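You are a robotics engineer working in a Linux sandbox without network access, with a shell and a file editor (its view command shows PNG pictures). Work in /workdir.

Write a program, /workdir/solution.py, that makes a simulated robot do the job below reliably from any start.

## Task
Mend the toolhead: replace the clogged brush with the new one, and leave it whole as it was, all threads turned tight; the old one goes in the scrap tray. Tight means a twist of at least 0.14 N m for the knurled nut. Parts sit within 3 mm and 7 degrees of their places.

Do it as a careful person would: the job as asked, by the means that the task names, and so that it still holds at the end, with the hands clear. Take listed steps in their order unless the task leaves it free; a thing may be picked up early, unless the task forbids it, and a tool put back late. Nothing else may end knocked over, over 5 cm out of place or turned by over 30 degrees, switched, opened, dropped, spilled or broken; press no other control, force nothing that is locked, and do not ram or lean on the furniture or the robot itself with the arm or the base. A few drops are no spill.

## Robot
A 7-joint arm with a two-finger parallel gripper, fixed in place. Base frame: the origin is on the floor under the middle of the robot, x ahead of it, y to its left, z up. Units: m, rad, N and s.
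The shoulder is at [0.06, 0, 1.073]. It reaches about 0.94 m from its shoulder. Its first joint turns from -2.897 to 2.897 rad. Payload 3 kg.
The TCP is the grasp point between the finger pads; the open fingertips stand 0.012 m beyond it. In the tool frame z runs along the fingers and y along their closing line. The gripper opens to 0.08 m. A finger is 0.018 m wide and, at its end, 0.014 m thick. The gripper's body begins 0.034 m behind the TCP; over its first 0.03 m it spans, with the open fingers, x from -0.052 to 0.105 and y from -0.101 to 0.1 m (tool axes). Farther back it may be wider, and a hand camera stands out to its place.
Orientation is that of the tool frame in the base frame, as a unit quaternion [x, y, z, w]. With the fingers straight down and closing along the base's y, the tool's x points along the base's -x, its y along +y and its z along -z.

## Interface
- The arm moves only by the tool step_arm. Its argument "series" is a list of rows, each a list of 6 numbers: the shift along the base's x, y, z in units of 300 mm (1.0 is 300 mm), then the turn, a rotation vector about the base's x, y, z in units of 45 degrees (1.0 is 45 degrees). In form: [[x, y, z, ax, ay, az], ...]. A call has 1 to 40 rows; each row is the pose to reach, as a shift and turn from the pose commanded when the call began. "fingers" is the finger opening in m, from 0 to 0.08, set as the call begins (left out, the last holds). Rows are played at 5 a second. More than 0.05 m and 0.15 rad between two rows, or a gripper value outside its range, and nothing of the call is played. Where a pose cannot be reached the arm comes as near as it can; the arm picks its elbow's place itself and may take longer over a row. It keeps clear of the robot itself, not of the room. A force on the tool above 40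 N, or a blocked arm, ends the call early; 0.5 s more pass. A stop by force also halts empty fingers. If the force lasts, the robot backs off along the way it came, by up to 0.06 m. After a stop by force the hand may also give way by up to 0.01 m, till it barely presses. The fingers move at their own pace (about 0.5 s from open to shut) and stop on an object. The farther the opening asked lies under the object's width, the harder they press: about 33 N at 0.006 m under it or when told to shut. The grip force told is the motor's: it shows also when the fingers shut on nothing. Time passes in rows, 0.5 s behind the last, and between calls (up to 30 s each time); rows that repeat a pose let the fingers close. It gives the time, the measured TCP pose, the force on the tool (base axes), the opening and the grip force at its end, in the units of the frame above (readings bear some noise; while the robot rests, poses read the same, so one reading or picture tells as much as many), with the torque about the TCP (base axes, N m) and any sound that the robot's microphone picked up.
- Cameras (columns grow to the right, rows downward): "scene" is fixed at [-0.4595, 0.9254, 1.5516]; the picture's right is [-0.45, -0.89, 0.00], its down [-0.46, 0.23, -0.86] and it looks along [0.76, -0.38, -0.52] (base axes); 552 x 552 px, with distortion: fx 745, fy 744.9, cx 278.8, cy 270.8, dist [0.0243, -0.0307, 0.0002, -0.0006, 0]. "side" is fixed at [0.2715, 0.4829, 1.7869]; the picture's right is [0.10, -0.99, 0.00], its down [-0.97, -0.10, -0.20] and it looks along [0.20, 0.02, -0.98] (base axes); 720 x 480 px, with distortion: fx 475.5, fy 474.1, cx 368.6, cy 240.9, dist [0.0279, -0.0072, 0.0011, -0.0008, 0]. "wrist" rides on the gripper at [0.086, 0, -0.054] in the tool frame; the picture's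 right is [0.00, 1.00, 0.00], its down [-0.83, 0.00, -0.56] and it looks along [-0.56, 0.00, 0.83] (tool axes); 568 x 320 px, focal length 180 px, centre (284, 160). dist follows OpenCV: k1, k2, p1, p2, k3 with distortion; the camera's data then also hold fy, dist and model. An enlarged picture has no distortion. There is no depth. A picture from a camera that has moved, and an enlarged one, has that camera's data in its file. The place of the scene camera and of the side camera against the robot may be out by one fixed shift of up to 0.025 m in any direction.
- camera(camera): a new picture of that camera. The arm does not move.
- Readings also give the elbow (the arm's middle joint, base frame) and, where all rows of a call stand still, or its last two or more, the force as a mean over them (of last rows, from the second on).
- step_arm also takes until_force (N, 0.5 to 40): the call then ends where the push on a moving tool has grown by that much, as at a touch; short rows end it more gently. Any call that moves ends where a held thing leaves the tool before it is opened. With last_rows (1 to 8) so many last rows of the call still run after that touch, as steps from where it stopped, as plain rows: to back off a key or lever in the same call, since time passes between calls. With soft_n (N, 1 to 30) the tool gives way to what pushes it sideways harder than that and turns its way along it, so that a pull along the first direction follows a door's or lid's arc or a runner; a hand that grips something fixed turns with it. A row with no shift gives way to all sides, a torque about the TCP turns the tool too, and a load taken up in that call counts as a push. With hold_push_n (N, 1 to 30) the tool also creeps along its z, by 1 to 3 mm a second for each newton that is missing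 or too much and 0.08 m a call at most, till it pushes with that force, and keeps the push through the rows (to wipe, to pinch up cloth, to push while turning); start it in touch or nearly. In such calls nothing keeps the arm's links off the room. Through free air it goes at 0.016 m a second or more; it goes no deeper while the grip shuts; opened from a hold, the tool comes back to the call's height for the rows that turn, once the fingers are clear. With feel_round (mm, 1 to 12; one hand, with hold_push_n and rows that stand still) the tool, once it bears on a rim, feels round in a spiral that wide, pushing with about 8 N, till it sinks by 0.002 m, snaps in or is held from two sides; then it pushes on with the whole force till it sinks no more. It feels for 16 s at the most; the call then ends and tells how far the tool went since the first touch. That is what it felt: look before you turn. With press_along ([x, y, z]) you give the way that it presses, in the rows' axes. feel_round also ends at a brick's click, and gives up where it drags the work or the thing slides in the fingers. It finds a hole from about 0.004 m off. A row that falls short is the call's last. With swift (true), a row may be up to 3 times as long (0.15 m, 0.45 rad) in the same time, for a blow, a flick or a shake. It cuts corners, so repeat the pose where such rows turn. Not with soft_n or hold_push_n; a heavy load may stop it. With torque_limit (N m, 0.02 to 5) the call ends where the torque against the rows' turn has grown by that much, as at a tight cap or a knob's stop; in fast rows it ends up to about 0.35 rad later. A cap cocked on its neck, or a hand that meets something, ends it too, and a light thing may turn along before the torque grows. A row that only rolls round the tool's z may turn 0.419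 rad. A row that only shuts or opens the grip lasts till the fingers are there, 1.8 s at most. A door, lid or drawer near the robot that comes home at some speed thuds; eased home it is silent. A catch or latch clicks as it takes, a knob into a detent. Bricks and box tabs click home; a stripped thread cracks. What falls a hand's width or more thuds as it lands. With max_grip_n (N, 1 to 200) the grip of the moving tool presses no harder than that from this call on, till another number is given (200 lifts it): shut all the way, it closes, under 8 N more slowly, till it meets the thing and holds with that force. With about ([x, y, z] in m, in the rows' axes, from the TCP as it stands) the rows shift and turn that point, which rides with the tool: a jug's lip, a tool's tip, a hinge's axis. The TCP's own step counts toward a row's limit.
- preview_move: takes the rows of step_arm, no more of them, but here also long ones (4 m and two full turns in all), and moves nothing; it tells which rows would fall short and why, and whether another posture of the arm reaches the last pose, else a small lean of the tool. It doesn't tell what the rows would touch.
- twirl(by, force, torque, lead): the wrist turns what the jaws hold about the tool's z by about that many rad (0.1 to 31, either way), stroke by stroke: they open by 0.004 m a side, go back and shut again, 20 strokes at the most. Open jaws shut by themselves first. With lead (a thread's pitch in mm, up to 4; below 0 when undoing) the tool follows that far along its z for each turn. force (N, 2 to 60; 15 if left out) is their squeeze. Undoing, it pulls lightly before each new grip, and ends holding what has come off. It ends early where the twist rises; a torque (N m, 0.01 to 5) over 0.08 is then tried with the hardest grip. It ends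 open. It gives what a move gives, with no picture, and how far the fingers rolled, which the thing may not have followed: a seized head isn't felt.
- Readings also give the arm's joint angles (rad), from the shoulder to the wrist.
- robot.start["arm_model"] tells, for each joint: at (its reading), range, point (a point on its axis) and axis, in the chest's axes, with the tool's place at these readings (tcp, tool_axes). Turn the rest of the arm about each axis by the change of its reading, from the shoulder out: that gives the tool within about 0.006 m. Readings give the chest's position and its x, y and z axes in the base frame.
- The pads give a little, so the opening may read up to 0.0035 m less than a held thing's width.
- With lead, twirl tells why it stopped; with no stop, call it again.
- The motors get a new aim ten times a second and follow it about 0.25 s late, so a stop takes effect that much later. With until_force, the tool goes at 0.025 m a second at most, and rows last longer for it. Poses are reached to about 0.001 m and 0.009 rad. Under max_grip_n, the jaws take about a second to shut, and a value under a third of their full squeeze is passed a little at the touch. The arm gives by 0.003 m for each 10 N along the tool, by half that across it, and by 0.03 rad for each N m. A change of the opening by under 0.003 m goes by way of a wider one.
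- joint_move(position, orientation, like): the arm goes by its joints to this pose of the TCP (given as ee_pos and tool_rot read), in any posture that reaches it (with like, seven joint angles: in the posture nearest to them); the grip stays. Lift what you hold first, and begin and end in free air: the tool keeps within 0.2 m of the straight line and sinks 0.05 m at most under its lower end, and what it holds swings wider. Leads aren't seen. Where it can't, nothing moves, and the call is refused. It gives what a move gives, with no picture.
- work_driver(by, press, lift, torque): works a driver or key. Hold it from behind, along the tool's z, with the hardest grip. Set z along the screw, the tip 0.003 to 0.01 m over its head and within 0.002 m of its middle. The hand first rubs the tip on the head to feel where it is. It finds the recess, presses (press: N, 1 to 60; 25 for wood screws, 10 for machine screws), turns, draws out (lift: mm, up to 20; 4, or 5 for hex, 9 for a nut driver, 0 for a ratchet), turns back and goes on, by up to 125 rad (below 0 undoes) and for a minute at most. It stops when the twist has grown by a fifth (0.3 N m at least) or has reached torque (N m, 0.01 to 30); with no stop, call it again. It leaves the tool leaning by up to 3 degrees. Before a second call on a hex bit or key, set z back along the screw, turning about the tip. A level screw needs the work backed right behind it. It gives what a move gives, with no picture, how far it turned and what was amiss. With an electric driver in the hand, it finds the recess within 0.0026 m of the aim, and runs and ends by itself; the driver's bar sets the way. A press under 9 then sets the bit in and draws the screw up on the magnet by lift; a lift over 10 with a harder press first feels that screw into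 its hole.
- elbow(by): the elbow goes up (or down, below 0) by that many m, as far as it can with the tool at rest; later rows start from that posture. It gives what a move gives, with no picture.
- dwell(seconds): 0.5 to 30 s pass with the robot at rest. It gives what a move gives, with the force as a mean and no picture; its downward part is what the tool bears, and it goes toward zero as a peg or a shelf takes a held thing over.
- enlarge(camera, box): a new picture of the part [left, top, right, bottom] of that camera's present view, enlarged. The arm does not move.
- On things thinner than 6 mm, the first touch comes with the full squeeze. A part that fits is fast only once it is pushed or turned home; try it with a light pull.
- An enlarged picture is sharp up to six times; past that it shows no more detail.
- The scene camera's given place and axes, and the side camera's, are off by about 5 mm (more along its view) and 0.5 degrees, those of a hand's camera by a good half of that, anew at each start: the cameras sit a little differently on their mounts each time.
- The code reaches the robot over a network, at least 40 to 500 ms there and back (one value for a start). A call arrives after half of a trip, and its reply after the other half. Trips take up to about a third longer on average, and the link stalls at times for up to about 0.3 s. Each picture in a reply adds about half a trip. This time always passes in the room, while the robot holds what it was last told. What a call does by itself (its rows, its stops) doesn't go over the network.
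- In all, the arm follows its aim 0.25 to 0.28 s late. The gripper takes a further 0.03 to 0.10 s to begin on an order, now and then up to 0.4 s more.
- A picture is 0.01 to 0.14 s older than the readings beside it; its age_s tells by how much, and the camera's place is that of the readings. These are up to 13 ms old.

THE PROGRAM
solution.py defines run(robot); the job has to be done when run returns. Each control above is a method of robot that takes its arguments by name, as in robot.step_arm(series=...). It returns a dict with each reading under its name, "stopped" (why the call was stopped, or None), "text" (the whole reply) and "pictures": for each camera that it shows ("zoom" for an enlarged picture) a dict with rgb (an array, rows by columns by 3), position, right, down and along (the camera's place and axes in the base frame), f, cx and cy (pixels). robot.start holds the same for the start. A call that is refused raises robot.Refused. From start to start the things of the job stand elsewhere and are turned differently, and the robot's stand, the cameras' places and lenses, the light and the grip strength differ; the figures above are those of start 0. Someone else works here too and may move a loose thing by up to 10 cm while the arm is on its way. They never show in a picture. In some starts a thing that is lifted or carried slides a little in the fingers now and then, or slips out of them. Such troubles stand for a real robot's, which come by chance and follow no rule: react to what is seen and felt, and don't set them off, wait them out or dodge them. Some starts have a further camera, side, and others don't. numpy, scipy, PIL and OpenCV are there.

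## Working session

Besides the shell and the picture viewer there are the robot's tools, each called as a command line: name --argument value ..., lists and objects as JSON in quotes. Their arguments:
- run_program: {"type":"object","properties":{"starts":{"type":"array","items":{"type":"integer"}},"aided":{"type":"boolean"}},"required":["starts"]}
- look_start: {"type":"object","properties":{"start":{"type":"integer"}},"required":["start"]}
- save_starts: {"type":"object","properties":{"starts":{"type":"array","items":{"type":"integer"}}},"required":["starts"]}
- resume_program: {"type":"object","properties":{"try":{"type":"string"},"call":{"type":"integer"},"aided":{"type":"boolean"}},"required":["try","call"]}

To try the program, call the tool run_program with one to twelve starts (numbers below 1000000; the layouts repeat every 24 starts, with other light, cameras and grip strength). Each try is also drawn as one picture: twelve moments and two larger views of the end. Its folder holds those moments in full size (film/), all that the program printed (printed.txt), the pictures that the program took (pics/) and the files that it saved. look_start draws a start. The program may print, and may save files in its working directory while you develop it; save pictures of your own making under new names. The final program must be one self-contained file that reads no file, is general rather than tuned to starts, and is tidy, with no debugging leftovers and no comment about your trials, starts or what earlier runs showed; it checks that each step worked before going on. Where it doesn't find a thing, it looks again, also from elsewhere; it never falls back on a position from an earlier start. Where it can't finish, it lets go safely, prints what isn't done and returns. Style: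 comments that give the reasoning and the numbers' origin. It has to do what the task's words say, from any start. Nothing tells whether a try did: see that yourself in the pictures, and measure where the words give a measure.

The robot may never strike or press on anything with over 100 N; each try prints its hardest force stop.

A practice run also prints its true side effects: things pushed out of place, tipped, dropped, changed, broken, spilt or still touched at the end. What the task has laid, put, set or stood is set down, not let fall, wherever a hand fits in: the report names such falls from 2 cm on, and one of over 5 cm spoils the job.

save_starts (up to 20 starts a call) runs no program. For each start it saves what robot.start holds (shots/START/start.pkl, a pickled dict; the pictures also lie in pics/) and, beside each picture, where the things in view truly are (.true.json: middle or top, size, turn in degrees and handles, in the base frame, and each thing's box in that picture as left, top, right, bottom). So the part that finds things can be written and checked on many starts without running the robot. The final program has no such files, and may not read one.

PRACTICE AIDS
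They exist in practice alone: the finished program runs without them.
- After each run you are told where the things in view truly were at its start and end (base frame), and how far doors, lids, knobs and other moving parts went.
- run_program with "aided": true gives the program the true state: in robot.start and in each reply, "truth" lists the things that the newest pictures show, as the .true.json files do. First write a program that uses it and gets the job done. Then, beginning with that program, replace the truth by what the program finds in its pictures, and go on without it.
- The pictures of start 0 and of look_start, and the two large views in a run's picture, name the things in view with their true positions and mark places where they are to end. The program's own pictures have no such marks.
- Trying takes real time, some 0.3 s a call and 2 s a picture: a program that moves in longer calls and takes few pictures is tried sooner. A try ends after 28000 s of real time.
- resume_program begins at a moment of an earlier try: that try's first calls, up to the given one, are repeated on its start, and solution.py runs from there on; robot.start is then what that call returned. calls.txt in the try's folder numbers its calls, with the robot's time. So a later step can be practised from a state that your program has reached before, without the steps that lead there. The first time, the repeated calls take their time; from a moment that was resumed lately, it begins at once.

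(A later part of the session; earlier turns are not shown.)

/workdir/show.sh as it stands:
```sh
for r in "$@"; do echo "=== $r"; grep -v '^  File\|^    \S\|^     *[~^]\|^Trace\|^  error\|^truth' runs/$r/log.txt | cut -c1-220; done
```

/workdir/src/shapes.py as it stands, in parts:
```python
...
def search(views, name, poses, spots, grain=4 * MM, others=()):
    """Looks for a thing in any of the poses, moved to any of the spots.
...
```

View /tmp/v/a.png

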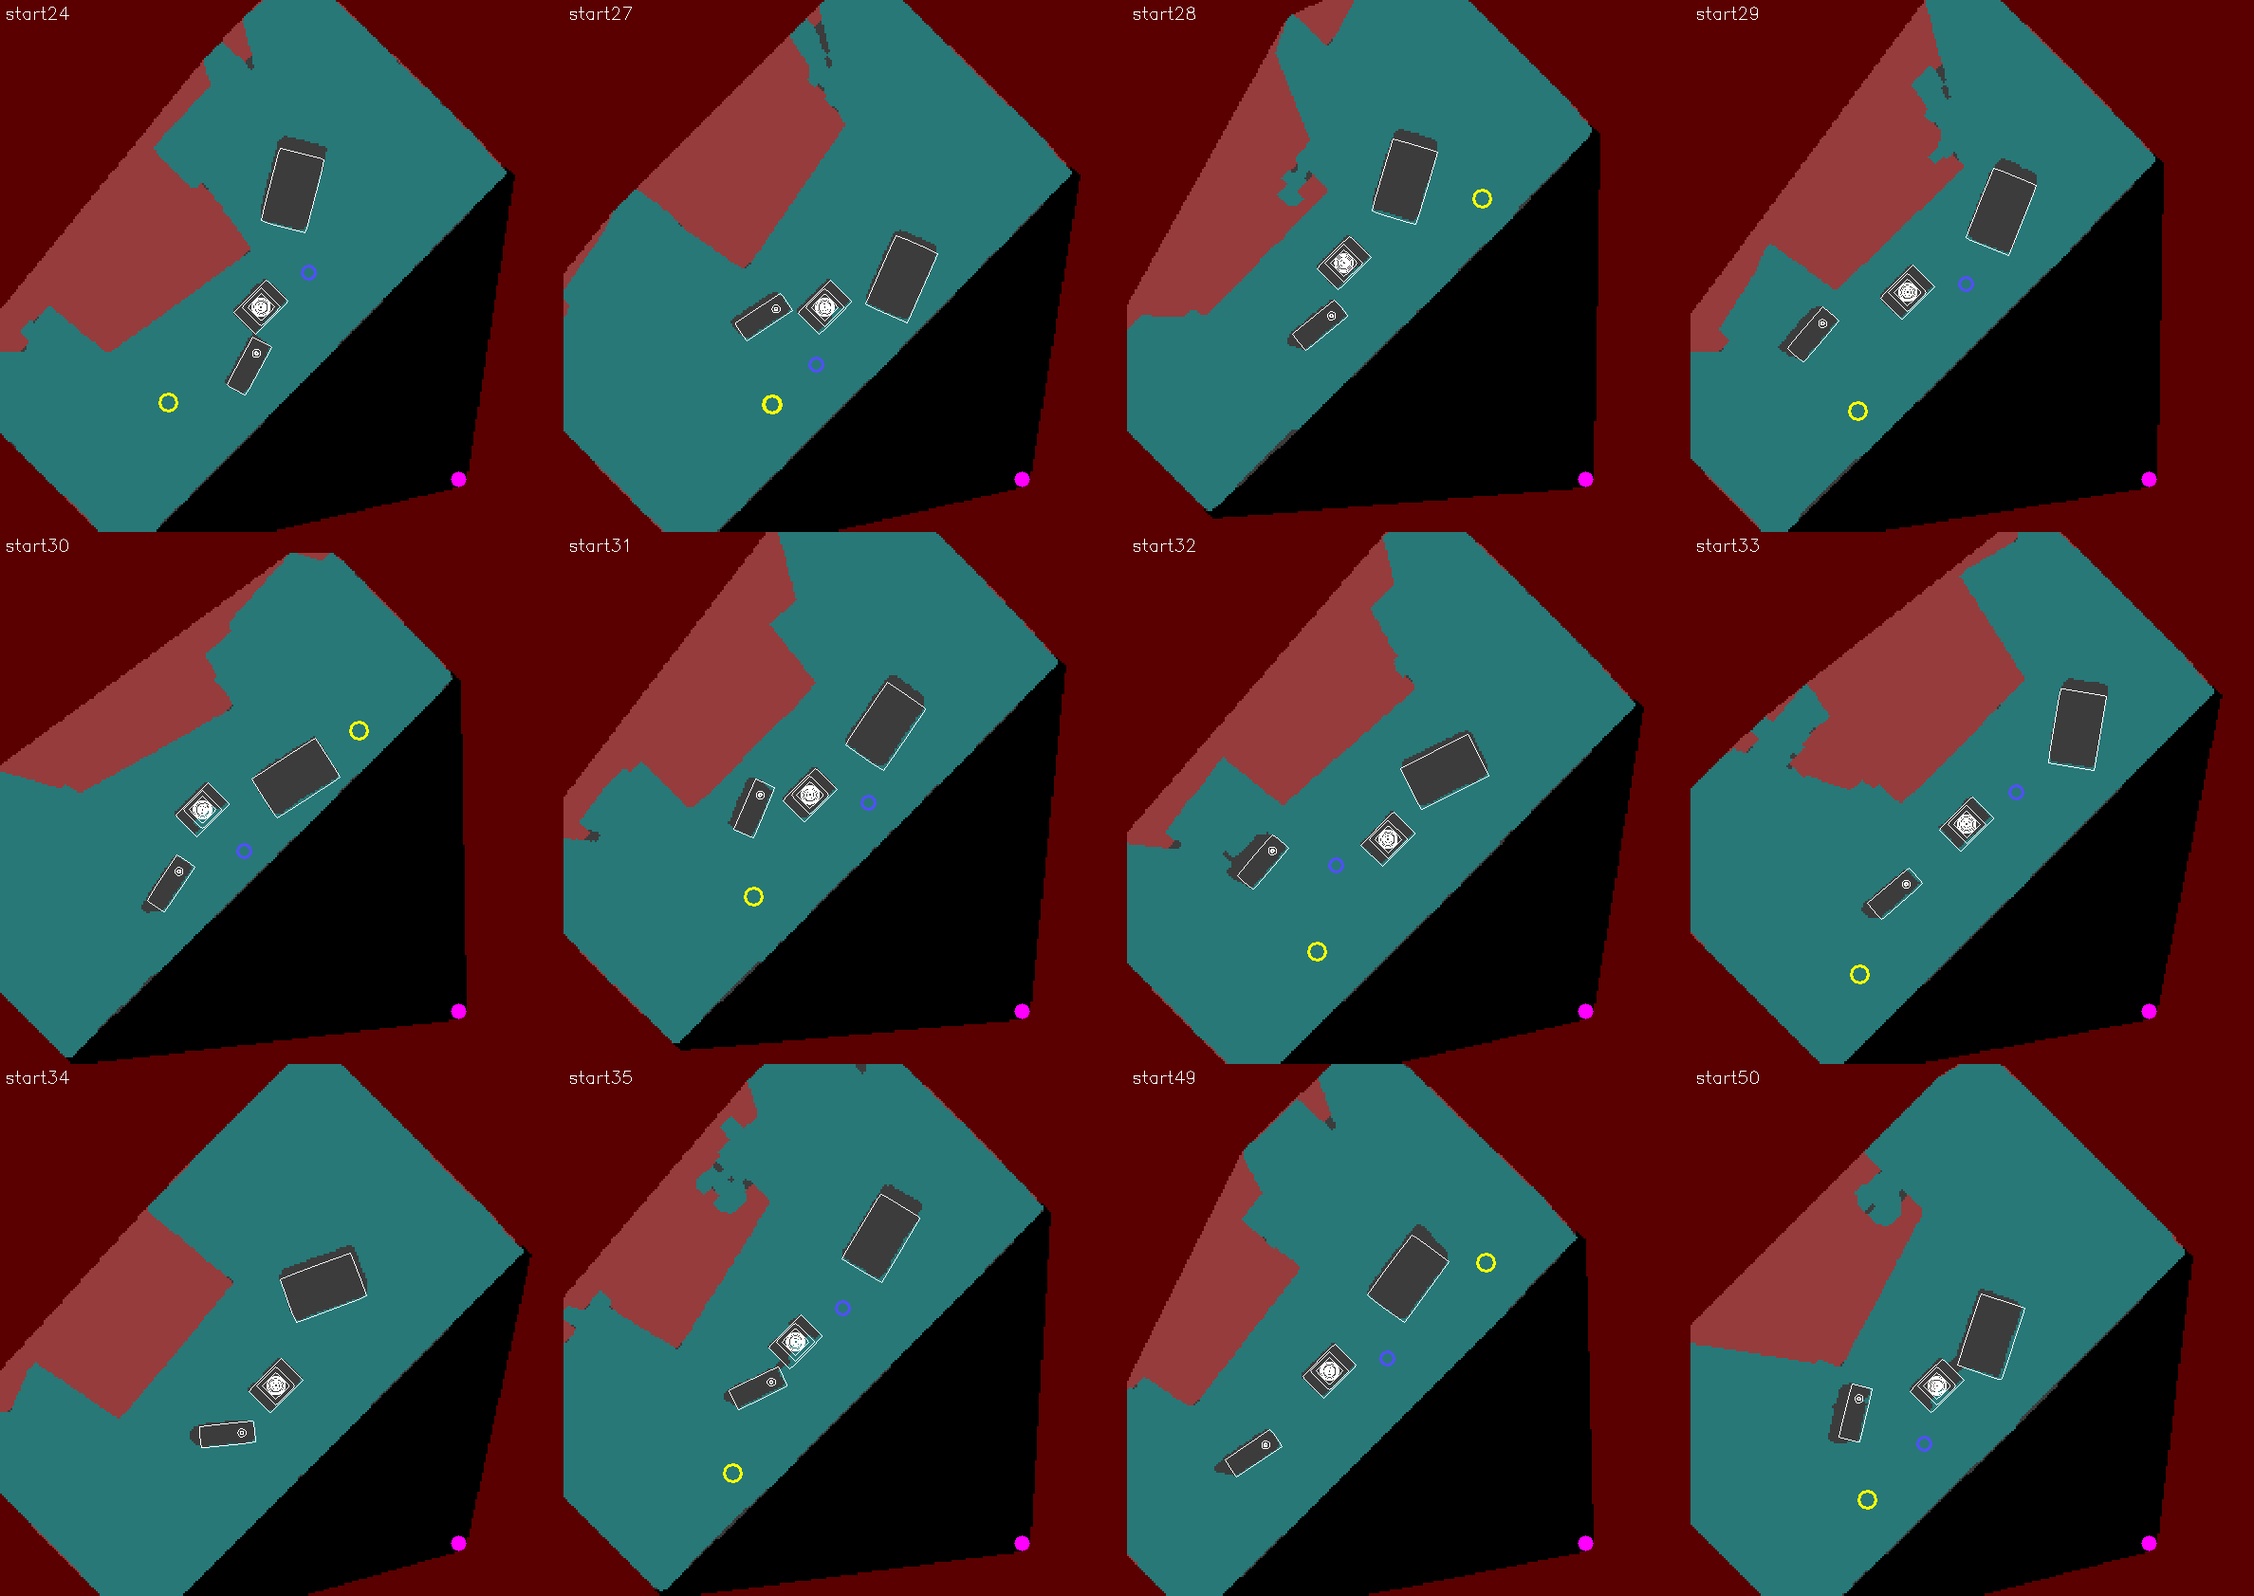

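```bash
cd /workdir && for s in 33 35; do bash show.sh 028_start$s | grep -B8 -A12 "not where it was put" | cut -c1-190; done; bash show.sh 028_start34 | grep -m2 -B6 "pose is out of reach" | cut -c1-260; grep -h "measure .* \(ok\|NO\)\|held " runs/028_*/log.txt | python -c "
import sys,re,collections,numpy as np
R=collections.defaultdict(list)
for l in sys.stdin:
    m=re.search(r'(measure|held) (.*?) (ok |NO |)sup (\S+)',l)
    if m: R[m[1],m[2]].append(float(m[4]))
for k,v in R.items(): print(k,len(v),sorted(v)[:12],np.median(v))"
```

```text
  #268 at [0.5095 0.4378 0.8683] yaw 59 (rel 15) tilt -0 slack 0.176
  #269 measure dock ok sup 0.99  d=[ 0.1  0.3 -0. ] err [ 0.8  0.5 -0.8] tilt 0/0
  #270 held new brush sup 0.87 dfoot=[-0.2 -0.5 -1.5] swing -0.002 side 0.002 err [ 0.8 -1.2  0.7] tilt 0/1
  #273 held new brush sup 0.77 dfoot=[-0.  -0.1  0.1] swing -0.000 side 0.002 err [ 0.9 -0.7 -0.4] tilt 0/0
   #284 step_arm p=[0.5089, 0.4379, 0.8684] w=0.0062/26.6 F=[0.2, -0.4, 0.6] stopped in row 1: TOUCH 
   #285 step_arm p=[0.5089, 0.438, 0.8684] w=0.0062/26.1 F=[0.0, -1.4, 0.0] stopped in row 1: TOUCH 
  #285 lowered new brush off [ 0.2 -0.7  1.5]
  #288 measure new brush NO sup 0.86 [0.76 0.39] d=[-0.1 -0.5  0. ] err [ 0.7  0.  -1.3] tilt 0/0
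Trouble: the new brush is not where it was put
== find new brush call 291 t 593 real 953 cpu 50 lost ['new brush', 'buffer', 'sleeve']
  #297 on_posts new brush [([0.51, 0.439, 0.833], 'err [0.8 0.5 0.7] tilt 0/0')]
  #302 locate new brush ok sup 0.80 [0.8  0.54] d=[-0.  -1.3  0.7] err [ 0.8 -0.5 -0.6] tilt 0/0
== take nut call 302 t 617 real 974 cpu 52 
  #305 at [0.5844 0.3191 0.7852] yaw 76 (rel 45) tilt 0 slack 0.183
  #306 measure nut ok sup 0.91  d=[0.2 0.3 0. ] err [ 0.7 -0.6 -0.8] tilt 0/0
  #317 shut ['nut'] w 0.0314 [-0.0005 -0.      0.0457]
== nut_on call 325 t 660 real 1014 cpu 55 
  #327 at [0.5094 0.4384 0.8569] yaw 19 (rel -25) tilt 0 slack 0.175
  #328 measure dock ok sup 0.97  d=[-0.1 -0.3  0. ] err [ 0.7  0.2 -0.8] tilt 0/0
  #329 held nut sup 0.95 dfoot=[-0.2 -0.  -1.7] swing 0.007 side -0.003 err [ 0.  -0.6  0.4] tilt 0/0
   #346 step_arm p=[0.5094, 0.4382, 0.8623] w=0.0314/26.0 F=[-0.2, 0.3, -2.3] stopped in row 1: TOUCH 
  #249 at [0.544  0.5442 0.8683] yaw 73 (rel 25) tilt 0 slack 0.074
  #250 measure dock ok sup 0.97  d=[-0.3  0.  -0. ] err [-0.3 -0.9 -0.5] tilt 0/0
  #251 held new brush sup 0.74 dfoot=[-0.2  0.2 -1.2] swing -0.010 side -0.000 err [-1.4 -1.2 -0.6] tilt 1/0
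  #257 held new brush sup 0.76 dfoot=[ 0.4 -0.  -0.1] swing -0.004 side 0.001 err [-0.7 -1.5 -0.5] tilt 0/0
   #265 step_arm p=[0.544, 0.5429, 0.8684] w=0.0063/30.8 F=[-0.1, 0.7, 0.6] stopped in row 1: TOUCH 
   #266 step_arm p=[0.544, 0.5429, 0.8684] w=0.0063/30.9 F=[0.4, 0.0, 1.2] stopped in row 1: TOUCH 
  #266 lowered new brush off [ 0.2 -0.   1.4]
  #269 measure new brush NO sup 0.75 [0.81 0.36] d=[-0.5 -0.8  0. ] err [-0.8 -0.7 -1. ] tilt 0/0
Trouble: the new brush is not where it was put
== find new brush call 272 t 565 real 915 cpu 45 lost ['new brush', 'buffer', 'sleeve']
  #276 glance moved=True {'tray': 'err [-30.9  20.1  -1.3] tilt 0/0'}
  #276 on_posts new brush [([0.544, 0.544, 0.833], 'err [-0.3  0.1  1. ] tilt 0/0')]
  #281 locate new brush ok sup 0.65 [0.8  0.61] d=[-0.8 -0.7  0.3] err [-0.7 -0.6 -0.7] tilt 0/0
== take nut call 281 t 586 real 938 cpu 48 
  #284 glance moved=False {'tray': 'err [-30.9  20.1  -1.3] tilt 0/0'}
  #284 at [0.6241 0.4296 0.7855] yaw 112 (rel 75) tilt 0 slack 0.089
  #285 measure nut ok sup 0.91  d=[-0.7 -0.3  0. ] err [-0.7 -0.7 -0.5] tilt 0/0
  #295 shut ['nut'] w 0.0316 [ 0.0001 -0.      0.0458]
== nut_on call 303 t 627 real 974 cpu 50 
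  #305 glance moved=False {'tray': 'err [-30.9  20.1  -1.3] tilt 0/0'}
  #305 at [0.5437 0.5442 0.8573] yaw 113 (rel 65) tilt -0 slack 0.075
  #94 on_posts cap []
  #94 on_floor cap r=0.420 [([0.425, 0.425, 0.765], 'err [ 74.1 524.2 743.4] tilt 90/90'), ([0.445, 0.73, 0.762], 'err [ 94.1 829.2 740.4] tilt 90/90'), ([0.455, 0.45, 0.765], 'err [104.1 549.2 743.4] tilt 90/90'), ([0.3
  #100 on_floor cap r=0.012 []
  #104 on_floor cap r=0.012 []
  #108 on_floor cap r=0.012 []
   #109 step_arm p=[0.2923, 0.1131, 0.9351] w=0.0696/0.1 F=[0.1, -0.4, 0.8]  {'out of reach, approached as far as the arm can': "row 8 (row 8: the arm would meet the robot's body; short by 0.008 m and 0.035 rad)"}
Trouble: a pose is out of reach
--
  #116 on_floor cap r=0.200 []
  #119 glance moved=False {'cap': 'err [274.7 253.  957. ] tilt 0/90'}
  #121 glance moved=False {'cap': 'err [274.7 253.  957. ] tilt 0/90'}
  #121 on_posts cap []
  #121 on_floor cap r=0.420 [([0.636, 0.574, 0.762], 'err [284.8 673.  740.4] tilt 90/90'), ([0.461, 0.429, 0.765], 'err [109.8 528.  743.4] tilt 90/90')]
   #122 step_arm p=[0.6669, 0.3766, 0.9358] w=0.0798/0.1 F=[0.7, -1.0, -0.1]  {'out of reach, approached as far as the arm can': 'row 12 (row 12: joint 1 at its end (1 is at the shoulder); short by 0.029 m and 0.122 rad)
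Trouble: a pose is out of reach
('measure', 'cap') 42 [0.59, 0.59, 0.61, 0.61, 0.63, 0.63, 0.63, 0.64, 0.64, 0.65, 0.65, 0.66] 0.695
('held', 'cap') 122 [0.18, 0.18, 0.18, 0.18, 0.19, 0.22, 0.22, 0.24, 0.27, 0.27, 0.28, 0.3] 0.42
('measure', 'nut') 50 [0.77, 0.82, 0.82, 0.83, 0.83, 0.83, 0.85, 0.86, 0.87, 0.87, 0.87, 0.88] 0.91
('held', 'nut') 31 [0.81, 0.83, 0.84, 0.84, 0.89, 0.93, 0.93, 0.94, 0.94, 0.95, 0.95, 0.95] 0.95
('measure', 'buffer') 21 [0.71, 0.81, 0.82, 0.85, 0.86, 0.87, 0.87, 0.88, 0.88, 0.91, 0.92, 0.92] 0.92
('measure', 'new brush') 30 [0.62, 0.72, 0.74, 0.75, 0.76, 0.76, 0.76, 0.76, 0.77, 0.78, 0.78, 0.79] 0.855
('held', 'buffer') 20 [0.87, 0.91, 0.92, 0.94, 0.94, 0.95, 0.95, 0.95, 0.95, 0.95, 0.95, 0.96] 0.95
('measure', 'old brush') 29 [0.78, 0.81, 0.81, 0.82, 0.82, 0.82, 0.82, 0.83, 0.83, 0.84, 0.84, 0.85] 0.86
('held', 'old brush') 20 [0.8, 0.82, 0.83, 0.85, 0.86, 0.87, 0.87, 0.87, 0.88, 0.88, 0.88, 0.89] 0.88
('measure', 'tray') 21 [0.51, 0.61, 0.72, 0.73, 0.74, 0.75, 0.75, 0.75, 0.75, 0.76, 0.77, 0.78] 0.77
('measure', 'dock') 44 [0.0, 0.84, 0.89, 0.92, 0.93, 0.93, 0.94, 0.95, 0.95, 0.95, 0.97, 0.97] 0.985
('held', 'new brush') 20 [0.58, 0.6, 0.61, 0.64, 0.72, 0.73, 0.74, 0.74, 0.75, 0.75, 0.75, 0.76] 0.75
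```

```bash
cd /workdir && wc -l src/*.py && cat build.sh && cat src/vision.py
```

```text
  187 src/arm.py
  138 src/hooks.py
  531 src/job.py
  403 src/scene.py
  325 src/shapes.py
  369 src/vision.py
 1953 total
cd /workdir; cat src/vision.py src/shapes.py src/arm.py src/scene.py src/job.py > solution.py
[ "$1" = dev ] && cat src/hooks.py >> solution.py
python -c "import ast;ast.parse(open('solution.py').read())"; wc -l solution.py
import copy
from contextlib import suppress
from dataclasses import dataclass
from functools import partial

import cv2
import numpy as np
from scipy import ndimage
from scipy.spatial.transform import Rotation as Rot

MM = 0.001
UP = np.array([0.0, 0.0, 1.0])


def heading(yaw):
    return np.array([np.cos(yaw), np.sin(yaw), 0.0])


def turn(axis, angle):
    """Rotation matrix about the x, y or z axis."""
    return Rot.from_euler(axis, angle).as_matrix()


def wrap(angle):
    return (angle + np.pi) % (2 * np.pi) - np.pi


# ---------------------------------------------------------------------------------------------
# Shapes. A shape is a list of pieces along its own z; sizes are given in mm.
# ---------------------------------------------------------------------------------------------

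SQUARE = np.column_stack([np.interp(np.arange(65) / 16, range(5), c) for c in ([1, -1, -1, 1, 1], [1, 1, -1, -1, 1])])
ROUND = np.array([heading(a)[:2] for a in np.linspace(0, 2 * np.pi, 41)])
ALONG = np.linspace(0, 1, 11)[:, None]


class Piece:
    """A box (a, b: half sides) or a cone (a, b: radii at z0 and z1), its axis at (x, y).

    'solid' pieces hide what lies behind them; 'lines' names the edges that show in pictures:
    b(ottom), t(op) and s(ides).
    """

    def __init__(self, kind, a, b, z0, z1, x=0.0, y=0.0, bore=0.0, solid=True, lines="bts"):
        self.kind, self.solid, self.lines = kind, solid, lines
        self.a, self.b, self.z0, self.z1, self.bore = a * MM, b * MM, z0 * MM, z1 * MM, bore * MM
        self.centre = np.array([x * MM, y * MM, 0.0])

    def rim(self, z, radius):
        """A closed chain of points round the piece at height z."""
        flat = SQUARE * [self.a, self.b] if self.kind == "box" else ROUND * radius
        return np.c_[flat, np.full(len(flat), z)] + self.centre

    def edges(self, eye):
        """Short segments (starts, ends) along the edges, as seen from eye in the shape's frame."""
        foot, top = self.rim(self.z0, self.a), self.rim(self.z1, self.b)
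        chains = [chain for key, chain in (("b", foot), ("t", top)) if key in self.lines]
        if "s" in self.lines and self.kind == "box":
            chains += [foot[k] + ALONG * (top[k] - foot[k]) for k in range(0, 64, 16)]
        elif "s" in self.lines:
            # The outline of a cone runs where the line of sight grazes it.
            e = eye - self.centre
            r_eye = self.a + (self.b - self.a) * (e[2] - self.z0) / (self.z1 - self.z0)
            graze = np.arccos(np.clip(r_eye / max(np.hypot(e[0], e[1]), 1e-6), -1, 1))
            for side in (graze, -graze):
                d = heading(np.arctan2(e[1], e[0]) + side)
                low, high = self.a * d + self.z0 * UP, self.b * d + self.z1 * UP
                chains.append(self.centre + low + ALONG * (high - low))
        chains = chains or [np.zeros((1, 3))]
        return np.vstack([c[:-1] for c in chains]), np.vstack([c[1:] for c in chains])

    def hides(self, points, eye):
        """Which points lie behind this piece. It is shrunk a little, so as not to hide its own edges."""
        skin = 0.25 * MM
        p = points - self.centre
        d = eye - points
        d = np.where(np.abs(d) < 1e-9, 1e-9, d)
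        ends = (np.array([self.z0 + skin, self.z1 - skin])[:, None] - p[:, 2]) / d[:, 2]
        enter, leave = np.maximum(ends.min(0), 0), np.minimum(ends.max(0), 1)
        if self.kind == "box":
            for k, half in enumerate((self.a - skin, self.b - skin)):
                ends = (np.array([-half, half])[:, None] - p[:, k]) / d[:, k]
                enter, leave = np.maximum(enter, ends.min(0)), np.minimum(leave, ends.max(0))
            return enter < leave
        nearest = np.minimum(np.maximum(-(p * d)[:, :2].sum(1) / (d * d)[:, :2].sum(1), enter), leave)
        off_axis = [np.linalg.norm((p + d * t[:, None])[:, :2], axis=1) for t in (nearest, enter, leave)]
        radius = self.a + (self.b - self.a) * (p[:, 2] + d[:, 2] * nearest - self.z0) / (self.z1 - self.z0)
        return (enter < leave) & (off_axis[0] < radius - skin) & (np.maximum(*off_axis[1:]) > self.bore + skin)


def box(half_x, half_y, z0, z1, **more):
    return Piece("box", half_x, half_y, z0, z1, **more)


def cone(r0, r1, z0, z1, **more):
    return Piece("cone", r0, r1, z0, z1, **more)


def rod(r, z0, z1, **more):
    return Piece("cone", r, r, z0, z1, **more)


def circle(r, z, **more):
    return Piece("cone", r, r, z - 1, z, solid=False, lines="t", **more)


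def raised(shape, height):
    """The shape, that many mm up its axis."""
    pieces = [copy.copy(piece) for piece in shape]
    for piece in pieces:
        piece.z0, piece.z1 = piece.z0 + height * MM, piece.z1 + height * MM
    return pieces


def rims(shape, pose):
    """Points round the foot and the top of each piece of a shape: one array a piece."""
    return [pose.out(np.vstack([piece.rim(piece.z0, piece.a), piece.rim(piece.z1, piece.b)])) for piece in shape]


class Pose:
    """A frame: its origin p and its axes R (columns)."""

    def __init__(self, p, R=np.eye(3)):
        self.p, self.R = np.array(p, float), np.array(R, float)

    def __mul__(self, other):
        return Pose(self.p + self.R @ other.p, self.R @ other.R)

    def inverse(self):
        return Pose(-self.R.T @ self.p, self.R.T)

    def out(self, points):
        return np.asarray(points) @ self.R.T + self.p

    def into(self, points):
        return (np.asarray(points) - self.p) @ self.R

    def moved(self, shift):
        return Pose(self.p + shift, self.R)

    def varied(self, change):
        """Shifted by change[:3] and turned by the rotation vector change[3:], in its own axes."""
        return self * Pose(change[:3], cv2.Rodrigues(np.array(change[3:6], float))[0])

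    @property
    def axis(self):
        return self.R[:, 2]

    @property
    def yaw(self):
        return np.arctan2(self.R[1, 0], self.R[0, 0])


def standing(x, y, z, yaw=0.0):
    return Pose([x, y, z], turn("z", yaw))


def hidden(points, eye, bodies):
    """Which points the bodies, a list of (shape, pose), hide from the eye."""
    out = np.zeros(len(points), bool)
    for shape, pose in bodies:
        p, e = pose.into(points), pose.into(eye)
        for piece in shape:
            if piece.solid:
                out |= piece.hides(p, e)
    return out


# ---------------------------------------------------------------------------------------------
# Pictures of the wrist camera
# ---------------------------------------------------------------------------------------------

# The camera's nominal place on the tool (columns: right, down, along), from the robot's data.
MOUNT = Pose([0.086, 0.0, -0.054], np.array([[0, 1, 0], [-0.8269, 0, -0.5623], [-0.5623, 0, 0.8269]]).T)


def fingers_shape(opening):
    """The fingers and the palm in the tool frame, a little oversize, to blank them out of pictures."""
    half = opening / MM / 2
    shape = [box(24, 104, -70, -33)]
    for side in (-1, 1):
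        shape.append(box(10.5, 8.5, -12, 13, y=side * (half + 7.5)))
        shape.append(box(12, 14, -40, -8, y=side * (half + 15)))
    return shape


class View:
    """One picture with its camera. 'error' is the mount's error (shift, rotation vector)."""

    def __init__(self, picture, opening, error):
        axes = np.array([picture["right"], picture["down"], picture["along"]], float).T
        self.given = Pose(picture["position"], Rot.from_matrix(axes).as_matrix())
        self.tool = self.given * Pose(MOUNT.p, Rot.from_matrix(MOUNT.R).as_matrix()).inverse()
        self.camera = self.given.varied(error)
        self.hand = (fingers_shape(opening), self.tool)
        self.f = picture["f"]
        self.centre = np.array([picture["cx"], picture["cy"]]) - 0.5   # OpenCV counts from pixel middles
        self.rgb = picture["rgb"].astype(np.float32)
        self.size = np.array(self.rgb.shape[1::-1])
        # Edges are judged against the picture's own brightness, which differs with the light.
        self.image = cv2.GaussianBlur(self.rgb, (0, 0), 0.7) / max(np.median(self.rgb.max(2)), 40)
        self.fields = {}

    def project(self, points, camera=None):
        q = (camera or self.camera).into(points)
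        return q[..., :2] / np.maximum(q[..., 2:], 0.01) * self.f + self.centre

    def scale(self, point):
        """Pixels per m at that point."""
        return self.f / max(self.camera.into(point)[2], 0.02)

    def inside(self, uv, margin=2):
        return ((uv > margin) & (uv < self.size - 1 - margin)).all(-1)

    def sample(self, image, uv):
        uv = uv.astype(np.float32)
        return cv2.remap(image, uv[..., 0], uv[..., 1], cv2.INTER_LINEAR, borderMode=cv2.BORDER_REPLICATE)

    def uncovered(self, bodies):
        """A picture that is 0 where the hand or these bodies are, and 1 elsewhere."""
        mask = np.ones(self.rgb.shape[:2], np.float32)
        for shape, pose in [self.hand, *bodies]:
            for points in rims(shape, pose):
                corners = np.clip(self.project(points), -3000, 3000).round().astype(np.int32)
                cv2.fillConvexPoly(mask, cv2.convexHull(corners), 0)
        return mask

    def field(self, blur):
        """The edges, smeared by blur pixels. The doubled angle keeps their direction and drops their sign."""
        blur = 1.3 ** np.round(np.log(max(blur, 0.6)) / np.log(1.3))
        if blur not in self.fields:
            gx = cv2.Sobel(self.image, cv2.CV_32F, 1, 0) / 8
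            gy = cv2.Sobel(self.image, cv2.CV_32F, 0, 1) / 8
            xx, xy, yy = (gx * gx).sum(2), (gx * gy).sum(2), (gy * gy).sum(2)
            field = np.dstack([xx - yy, 2 * xy]) / (xx + yy + EDGE ** 2)[..., None]
            self.fields[blur] = cv2.GaussianBlur(field, (0, 0), blur) * np.float32(blur)
        return self.fields[blur]

    def meet(self, uv, z):
        """Where the rays through these pixels meet the level z."""
        rays = np.c_[(np.atleast_2d(uv) - self.centre) / self.f, np.ones(len(np.atleast_2d(uv)))] @ self.camera.R.T
        return self.camera.p + rays * ((z - self.camera.p[2]) / rays[:, 2])[:, None]


def segments(shape, pose, eye):
    """Starts and ends of all edge segments of a shape, in the base frame."""
    local = pose.into(eye)
    parts = [piece.edges(local) for piece in shape]
    return pose.out(np.vstack([p[0] for p in parts])), pose.out(np.vstack([p[1] for p in parts]))


def outline(view, shape, pose, others=()):
    """The edges that should show: (indices, points, pixels, normals in the picture, lengths in pixels)."""
    eye = view.camera.p
    starts, ends = segments(shape, pose, eye)
    points = (starts + ends) / 2
    uv = view.project(points)
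    along = view.project(ends) - view.project(starts)
    length = np.linalg.norm(along, axis=1)
    seen = view.inside(uv) & (length > 0.05) & ~hidden(points, eye, [(shape, pose), view.hand, *others])
    k = np.flatnonzero(seen)
    return k, points[k], uv[k], along[k, ::-1] * [1, -1] / length[k, None], length[k]


# A step of this share of the picture's brightness per pixel counts as half an edge; grain is about 0.01.
EDGE = 0.035


def scan(view, shape, poses, shifts, grain, others=()):
    """Tries each pose with each shift, and gives the score of all: how well the outline lies on edges.

    grain is the spacing of the trials (m); the edges are smeared that wide, so none falls between two.
    """
    field = view.field(0.6 * grain * view.scale(poses[0].p))
    scores = np.zeros((len(poses), len(shifts)))
    for i, pose in enumerate(poses):
        _, points, _, n, length = outline(view, shape, pose, others)
        if len(points) < 10:
            continue
        uv = view.project(points[None] + shifts[:, None])
        match = (view.sample(field, uv) * np.c_[n[:, 0] ** 2 - n[:, 1] ** 2, 2 * n[:, 0] * n[:, 1]]).sum(2)
        scores[i] = (match * view.inside(uv)) @ length / length.sum()
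    return scores


def nearest_edges(view, uv, normals, reach):
    """For each outline point the offset (pixels) of the best edge within reach, and its strength (0 to 1)."""
    steps = np.arange(-np.ceil(reach) - 1, np.ceil(reach) + 1.1, 0.5)
    tangents = normals[:, ::-1] * [1, -1]
    line = uv[:, None] + steps[None, :, None] * normals[:, None]
    profile = sum(view.sample(view.image, line + s * tangents[:, None]) for s in (-1.2, 0, 1.2)) / 3
    slope = np.linalg.norm(profile[:, 2:] - profile[:, :-2], axis=2)
    at, mid, before, after = steps[2:-2], slope[:, 1:-1], slope[:, :-2], slope[:, 2:]
    strength = mid ** 2 / (mid ** 2 + EDGE ** 2) * (mid >= before) * (mid > after)
    best = (strength * mid ** 0.25 * np.exp(-(at / reach) ** 2)).argmax(1)
    k = np.arange(len(uv)), best
    vertex = 0.5 * (before[k] - after[k]) / np.minimum(before[k] - 2 * mid[k] + after[k], -1e-9)
    return at[best] + 0.5 * np.clip(vertex, -0.5, 0.5), strength[k]


def match(view, shape, pose, reach, others=()):
    """Pairs the outline with the picture's edges: (indices, edge pixels, normals, weights)."""
    k, _, uv, normals, length = outline(view, shape, pose, others)
    if len(k) == 0:
        return k, uv, normals, length
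    offset, strength = nearest_edges(view, uv, normals, max(reach * view.scale(pose.p), 1.5))
    return k, uv + offset[:, None] * normals, normals, strength * length / 10


def support(views, shape, pose, others=()):
    """The share of the outline that has an edge right under it: within 0.6 mm, as the shapes are no truer."""
    found, whole = 0.0, 1e-9
    for view in views:
        _, _, uv, normals, length = outline(view, shape, pose, others)
        if len(uv):
            scale = view.scale(pose.p)
            offset, strength = nearest_edges(view, uv, normals, max(0.8 * MM * scale, 1.5))
            found += (strength * (np.abs(offset) < max(0.6 * MM * scale, 0.9))) @ length / scale
            whole += length.sum() / scale
    return found / whole


def solve(views, pairs, model, start, prior, spread):
    """Robust least squares: the parameters that lay the outline on its paired edges.

    model(parameters) gives (shape, pose, mount error or None); spread is how far each may lie from prior.
    """
    def misses(parameters):
        shape, pose, error = model(parameters)
        out = []
        for view, (k, edges, normals, _) in zip(views, pairs):
            camera = view.camera if error is None else view.given.varied(error)
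            starts, ends = segments(shape, pose, camera.p)
            out.append(((view.project((starts[k] + ends[k]) / 2, camera) - edges) * normals).sum(1))
        return np.concatenate(out)

    weights = np.concatenate([p[3] for p in pairs])
    x = np.array(start, float)
    slopes = None
    for _ in range(6):
        miss = misses(x)
        if len(miss) == 0:
            break
        if slopes is None:
            slopes = np.column_stack([(misses(x + 0.01 * s) - miss) / 0.01 for s in np.diag(spread)])
        width = max(1.5 * np.median(np.abs(miss)), 0.7)
        w = weights / (1 + (miss / width) ** 2) ** 2
        normal = slopes.T @ (slopes * w[:, None]) + np.eye(len(x))
        x -= spread * np.linalg.solve(normal, slopes.T @ (w * miss) + (x - prior) / spread)
    return x


def refine(views, model, start, spread, others=(), reaches=(2 * MM, 1.2 * MM, 0.7 * MM, 0.5 * MM)):
    """Draws the model onto the edges, looking less far each round. Gives parameters and support."""
    x, spread = np.array(start, float), np.array(spread, float)
    for reach in reaches:
        shape, pose, error = model(x)
        if error is not None:
            for view in views:
                view.camera = view.given.varied(error)
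        pairs = [match(view, shape, pose, reach, others) for view in views]
        x = solve(views, pairs, model, x, np.array(start, float), spread)
    return x, support(views, *model(x)[:2], others)


def grid(half, step):
    """Level shifts out to half, as an array of vectors."""
    line = np.arange(-round(half / step), round(half / step) + 1) * step
    return np.array([[x, y, 0.0] for x in line for y in line])
```

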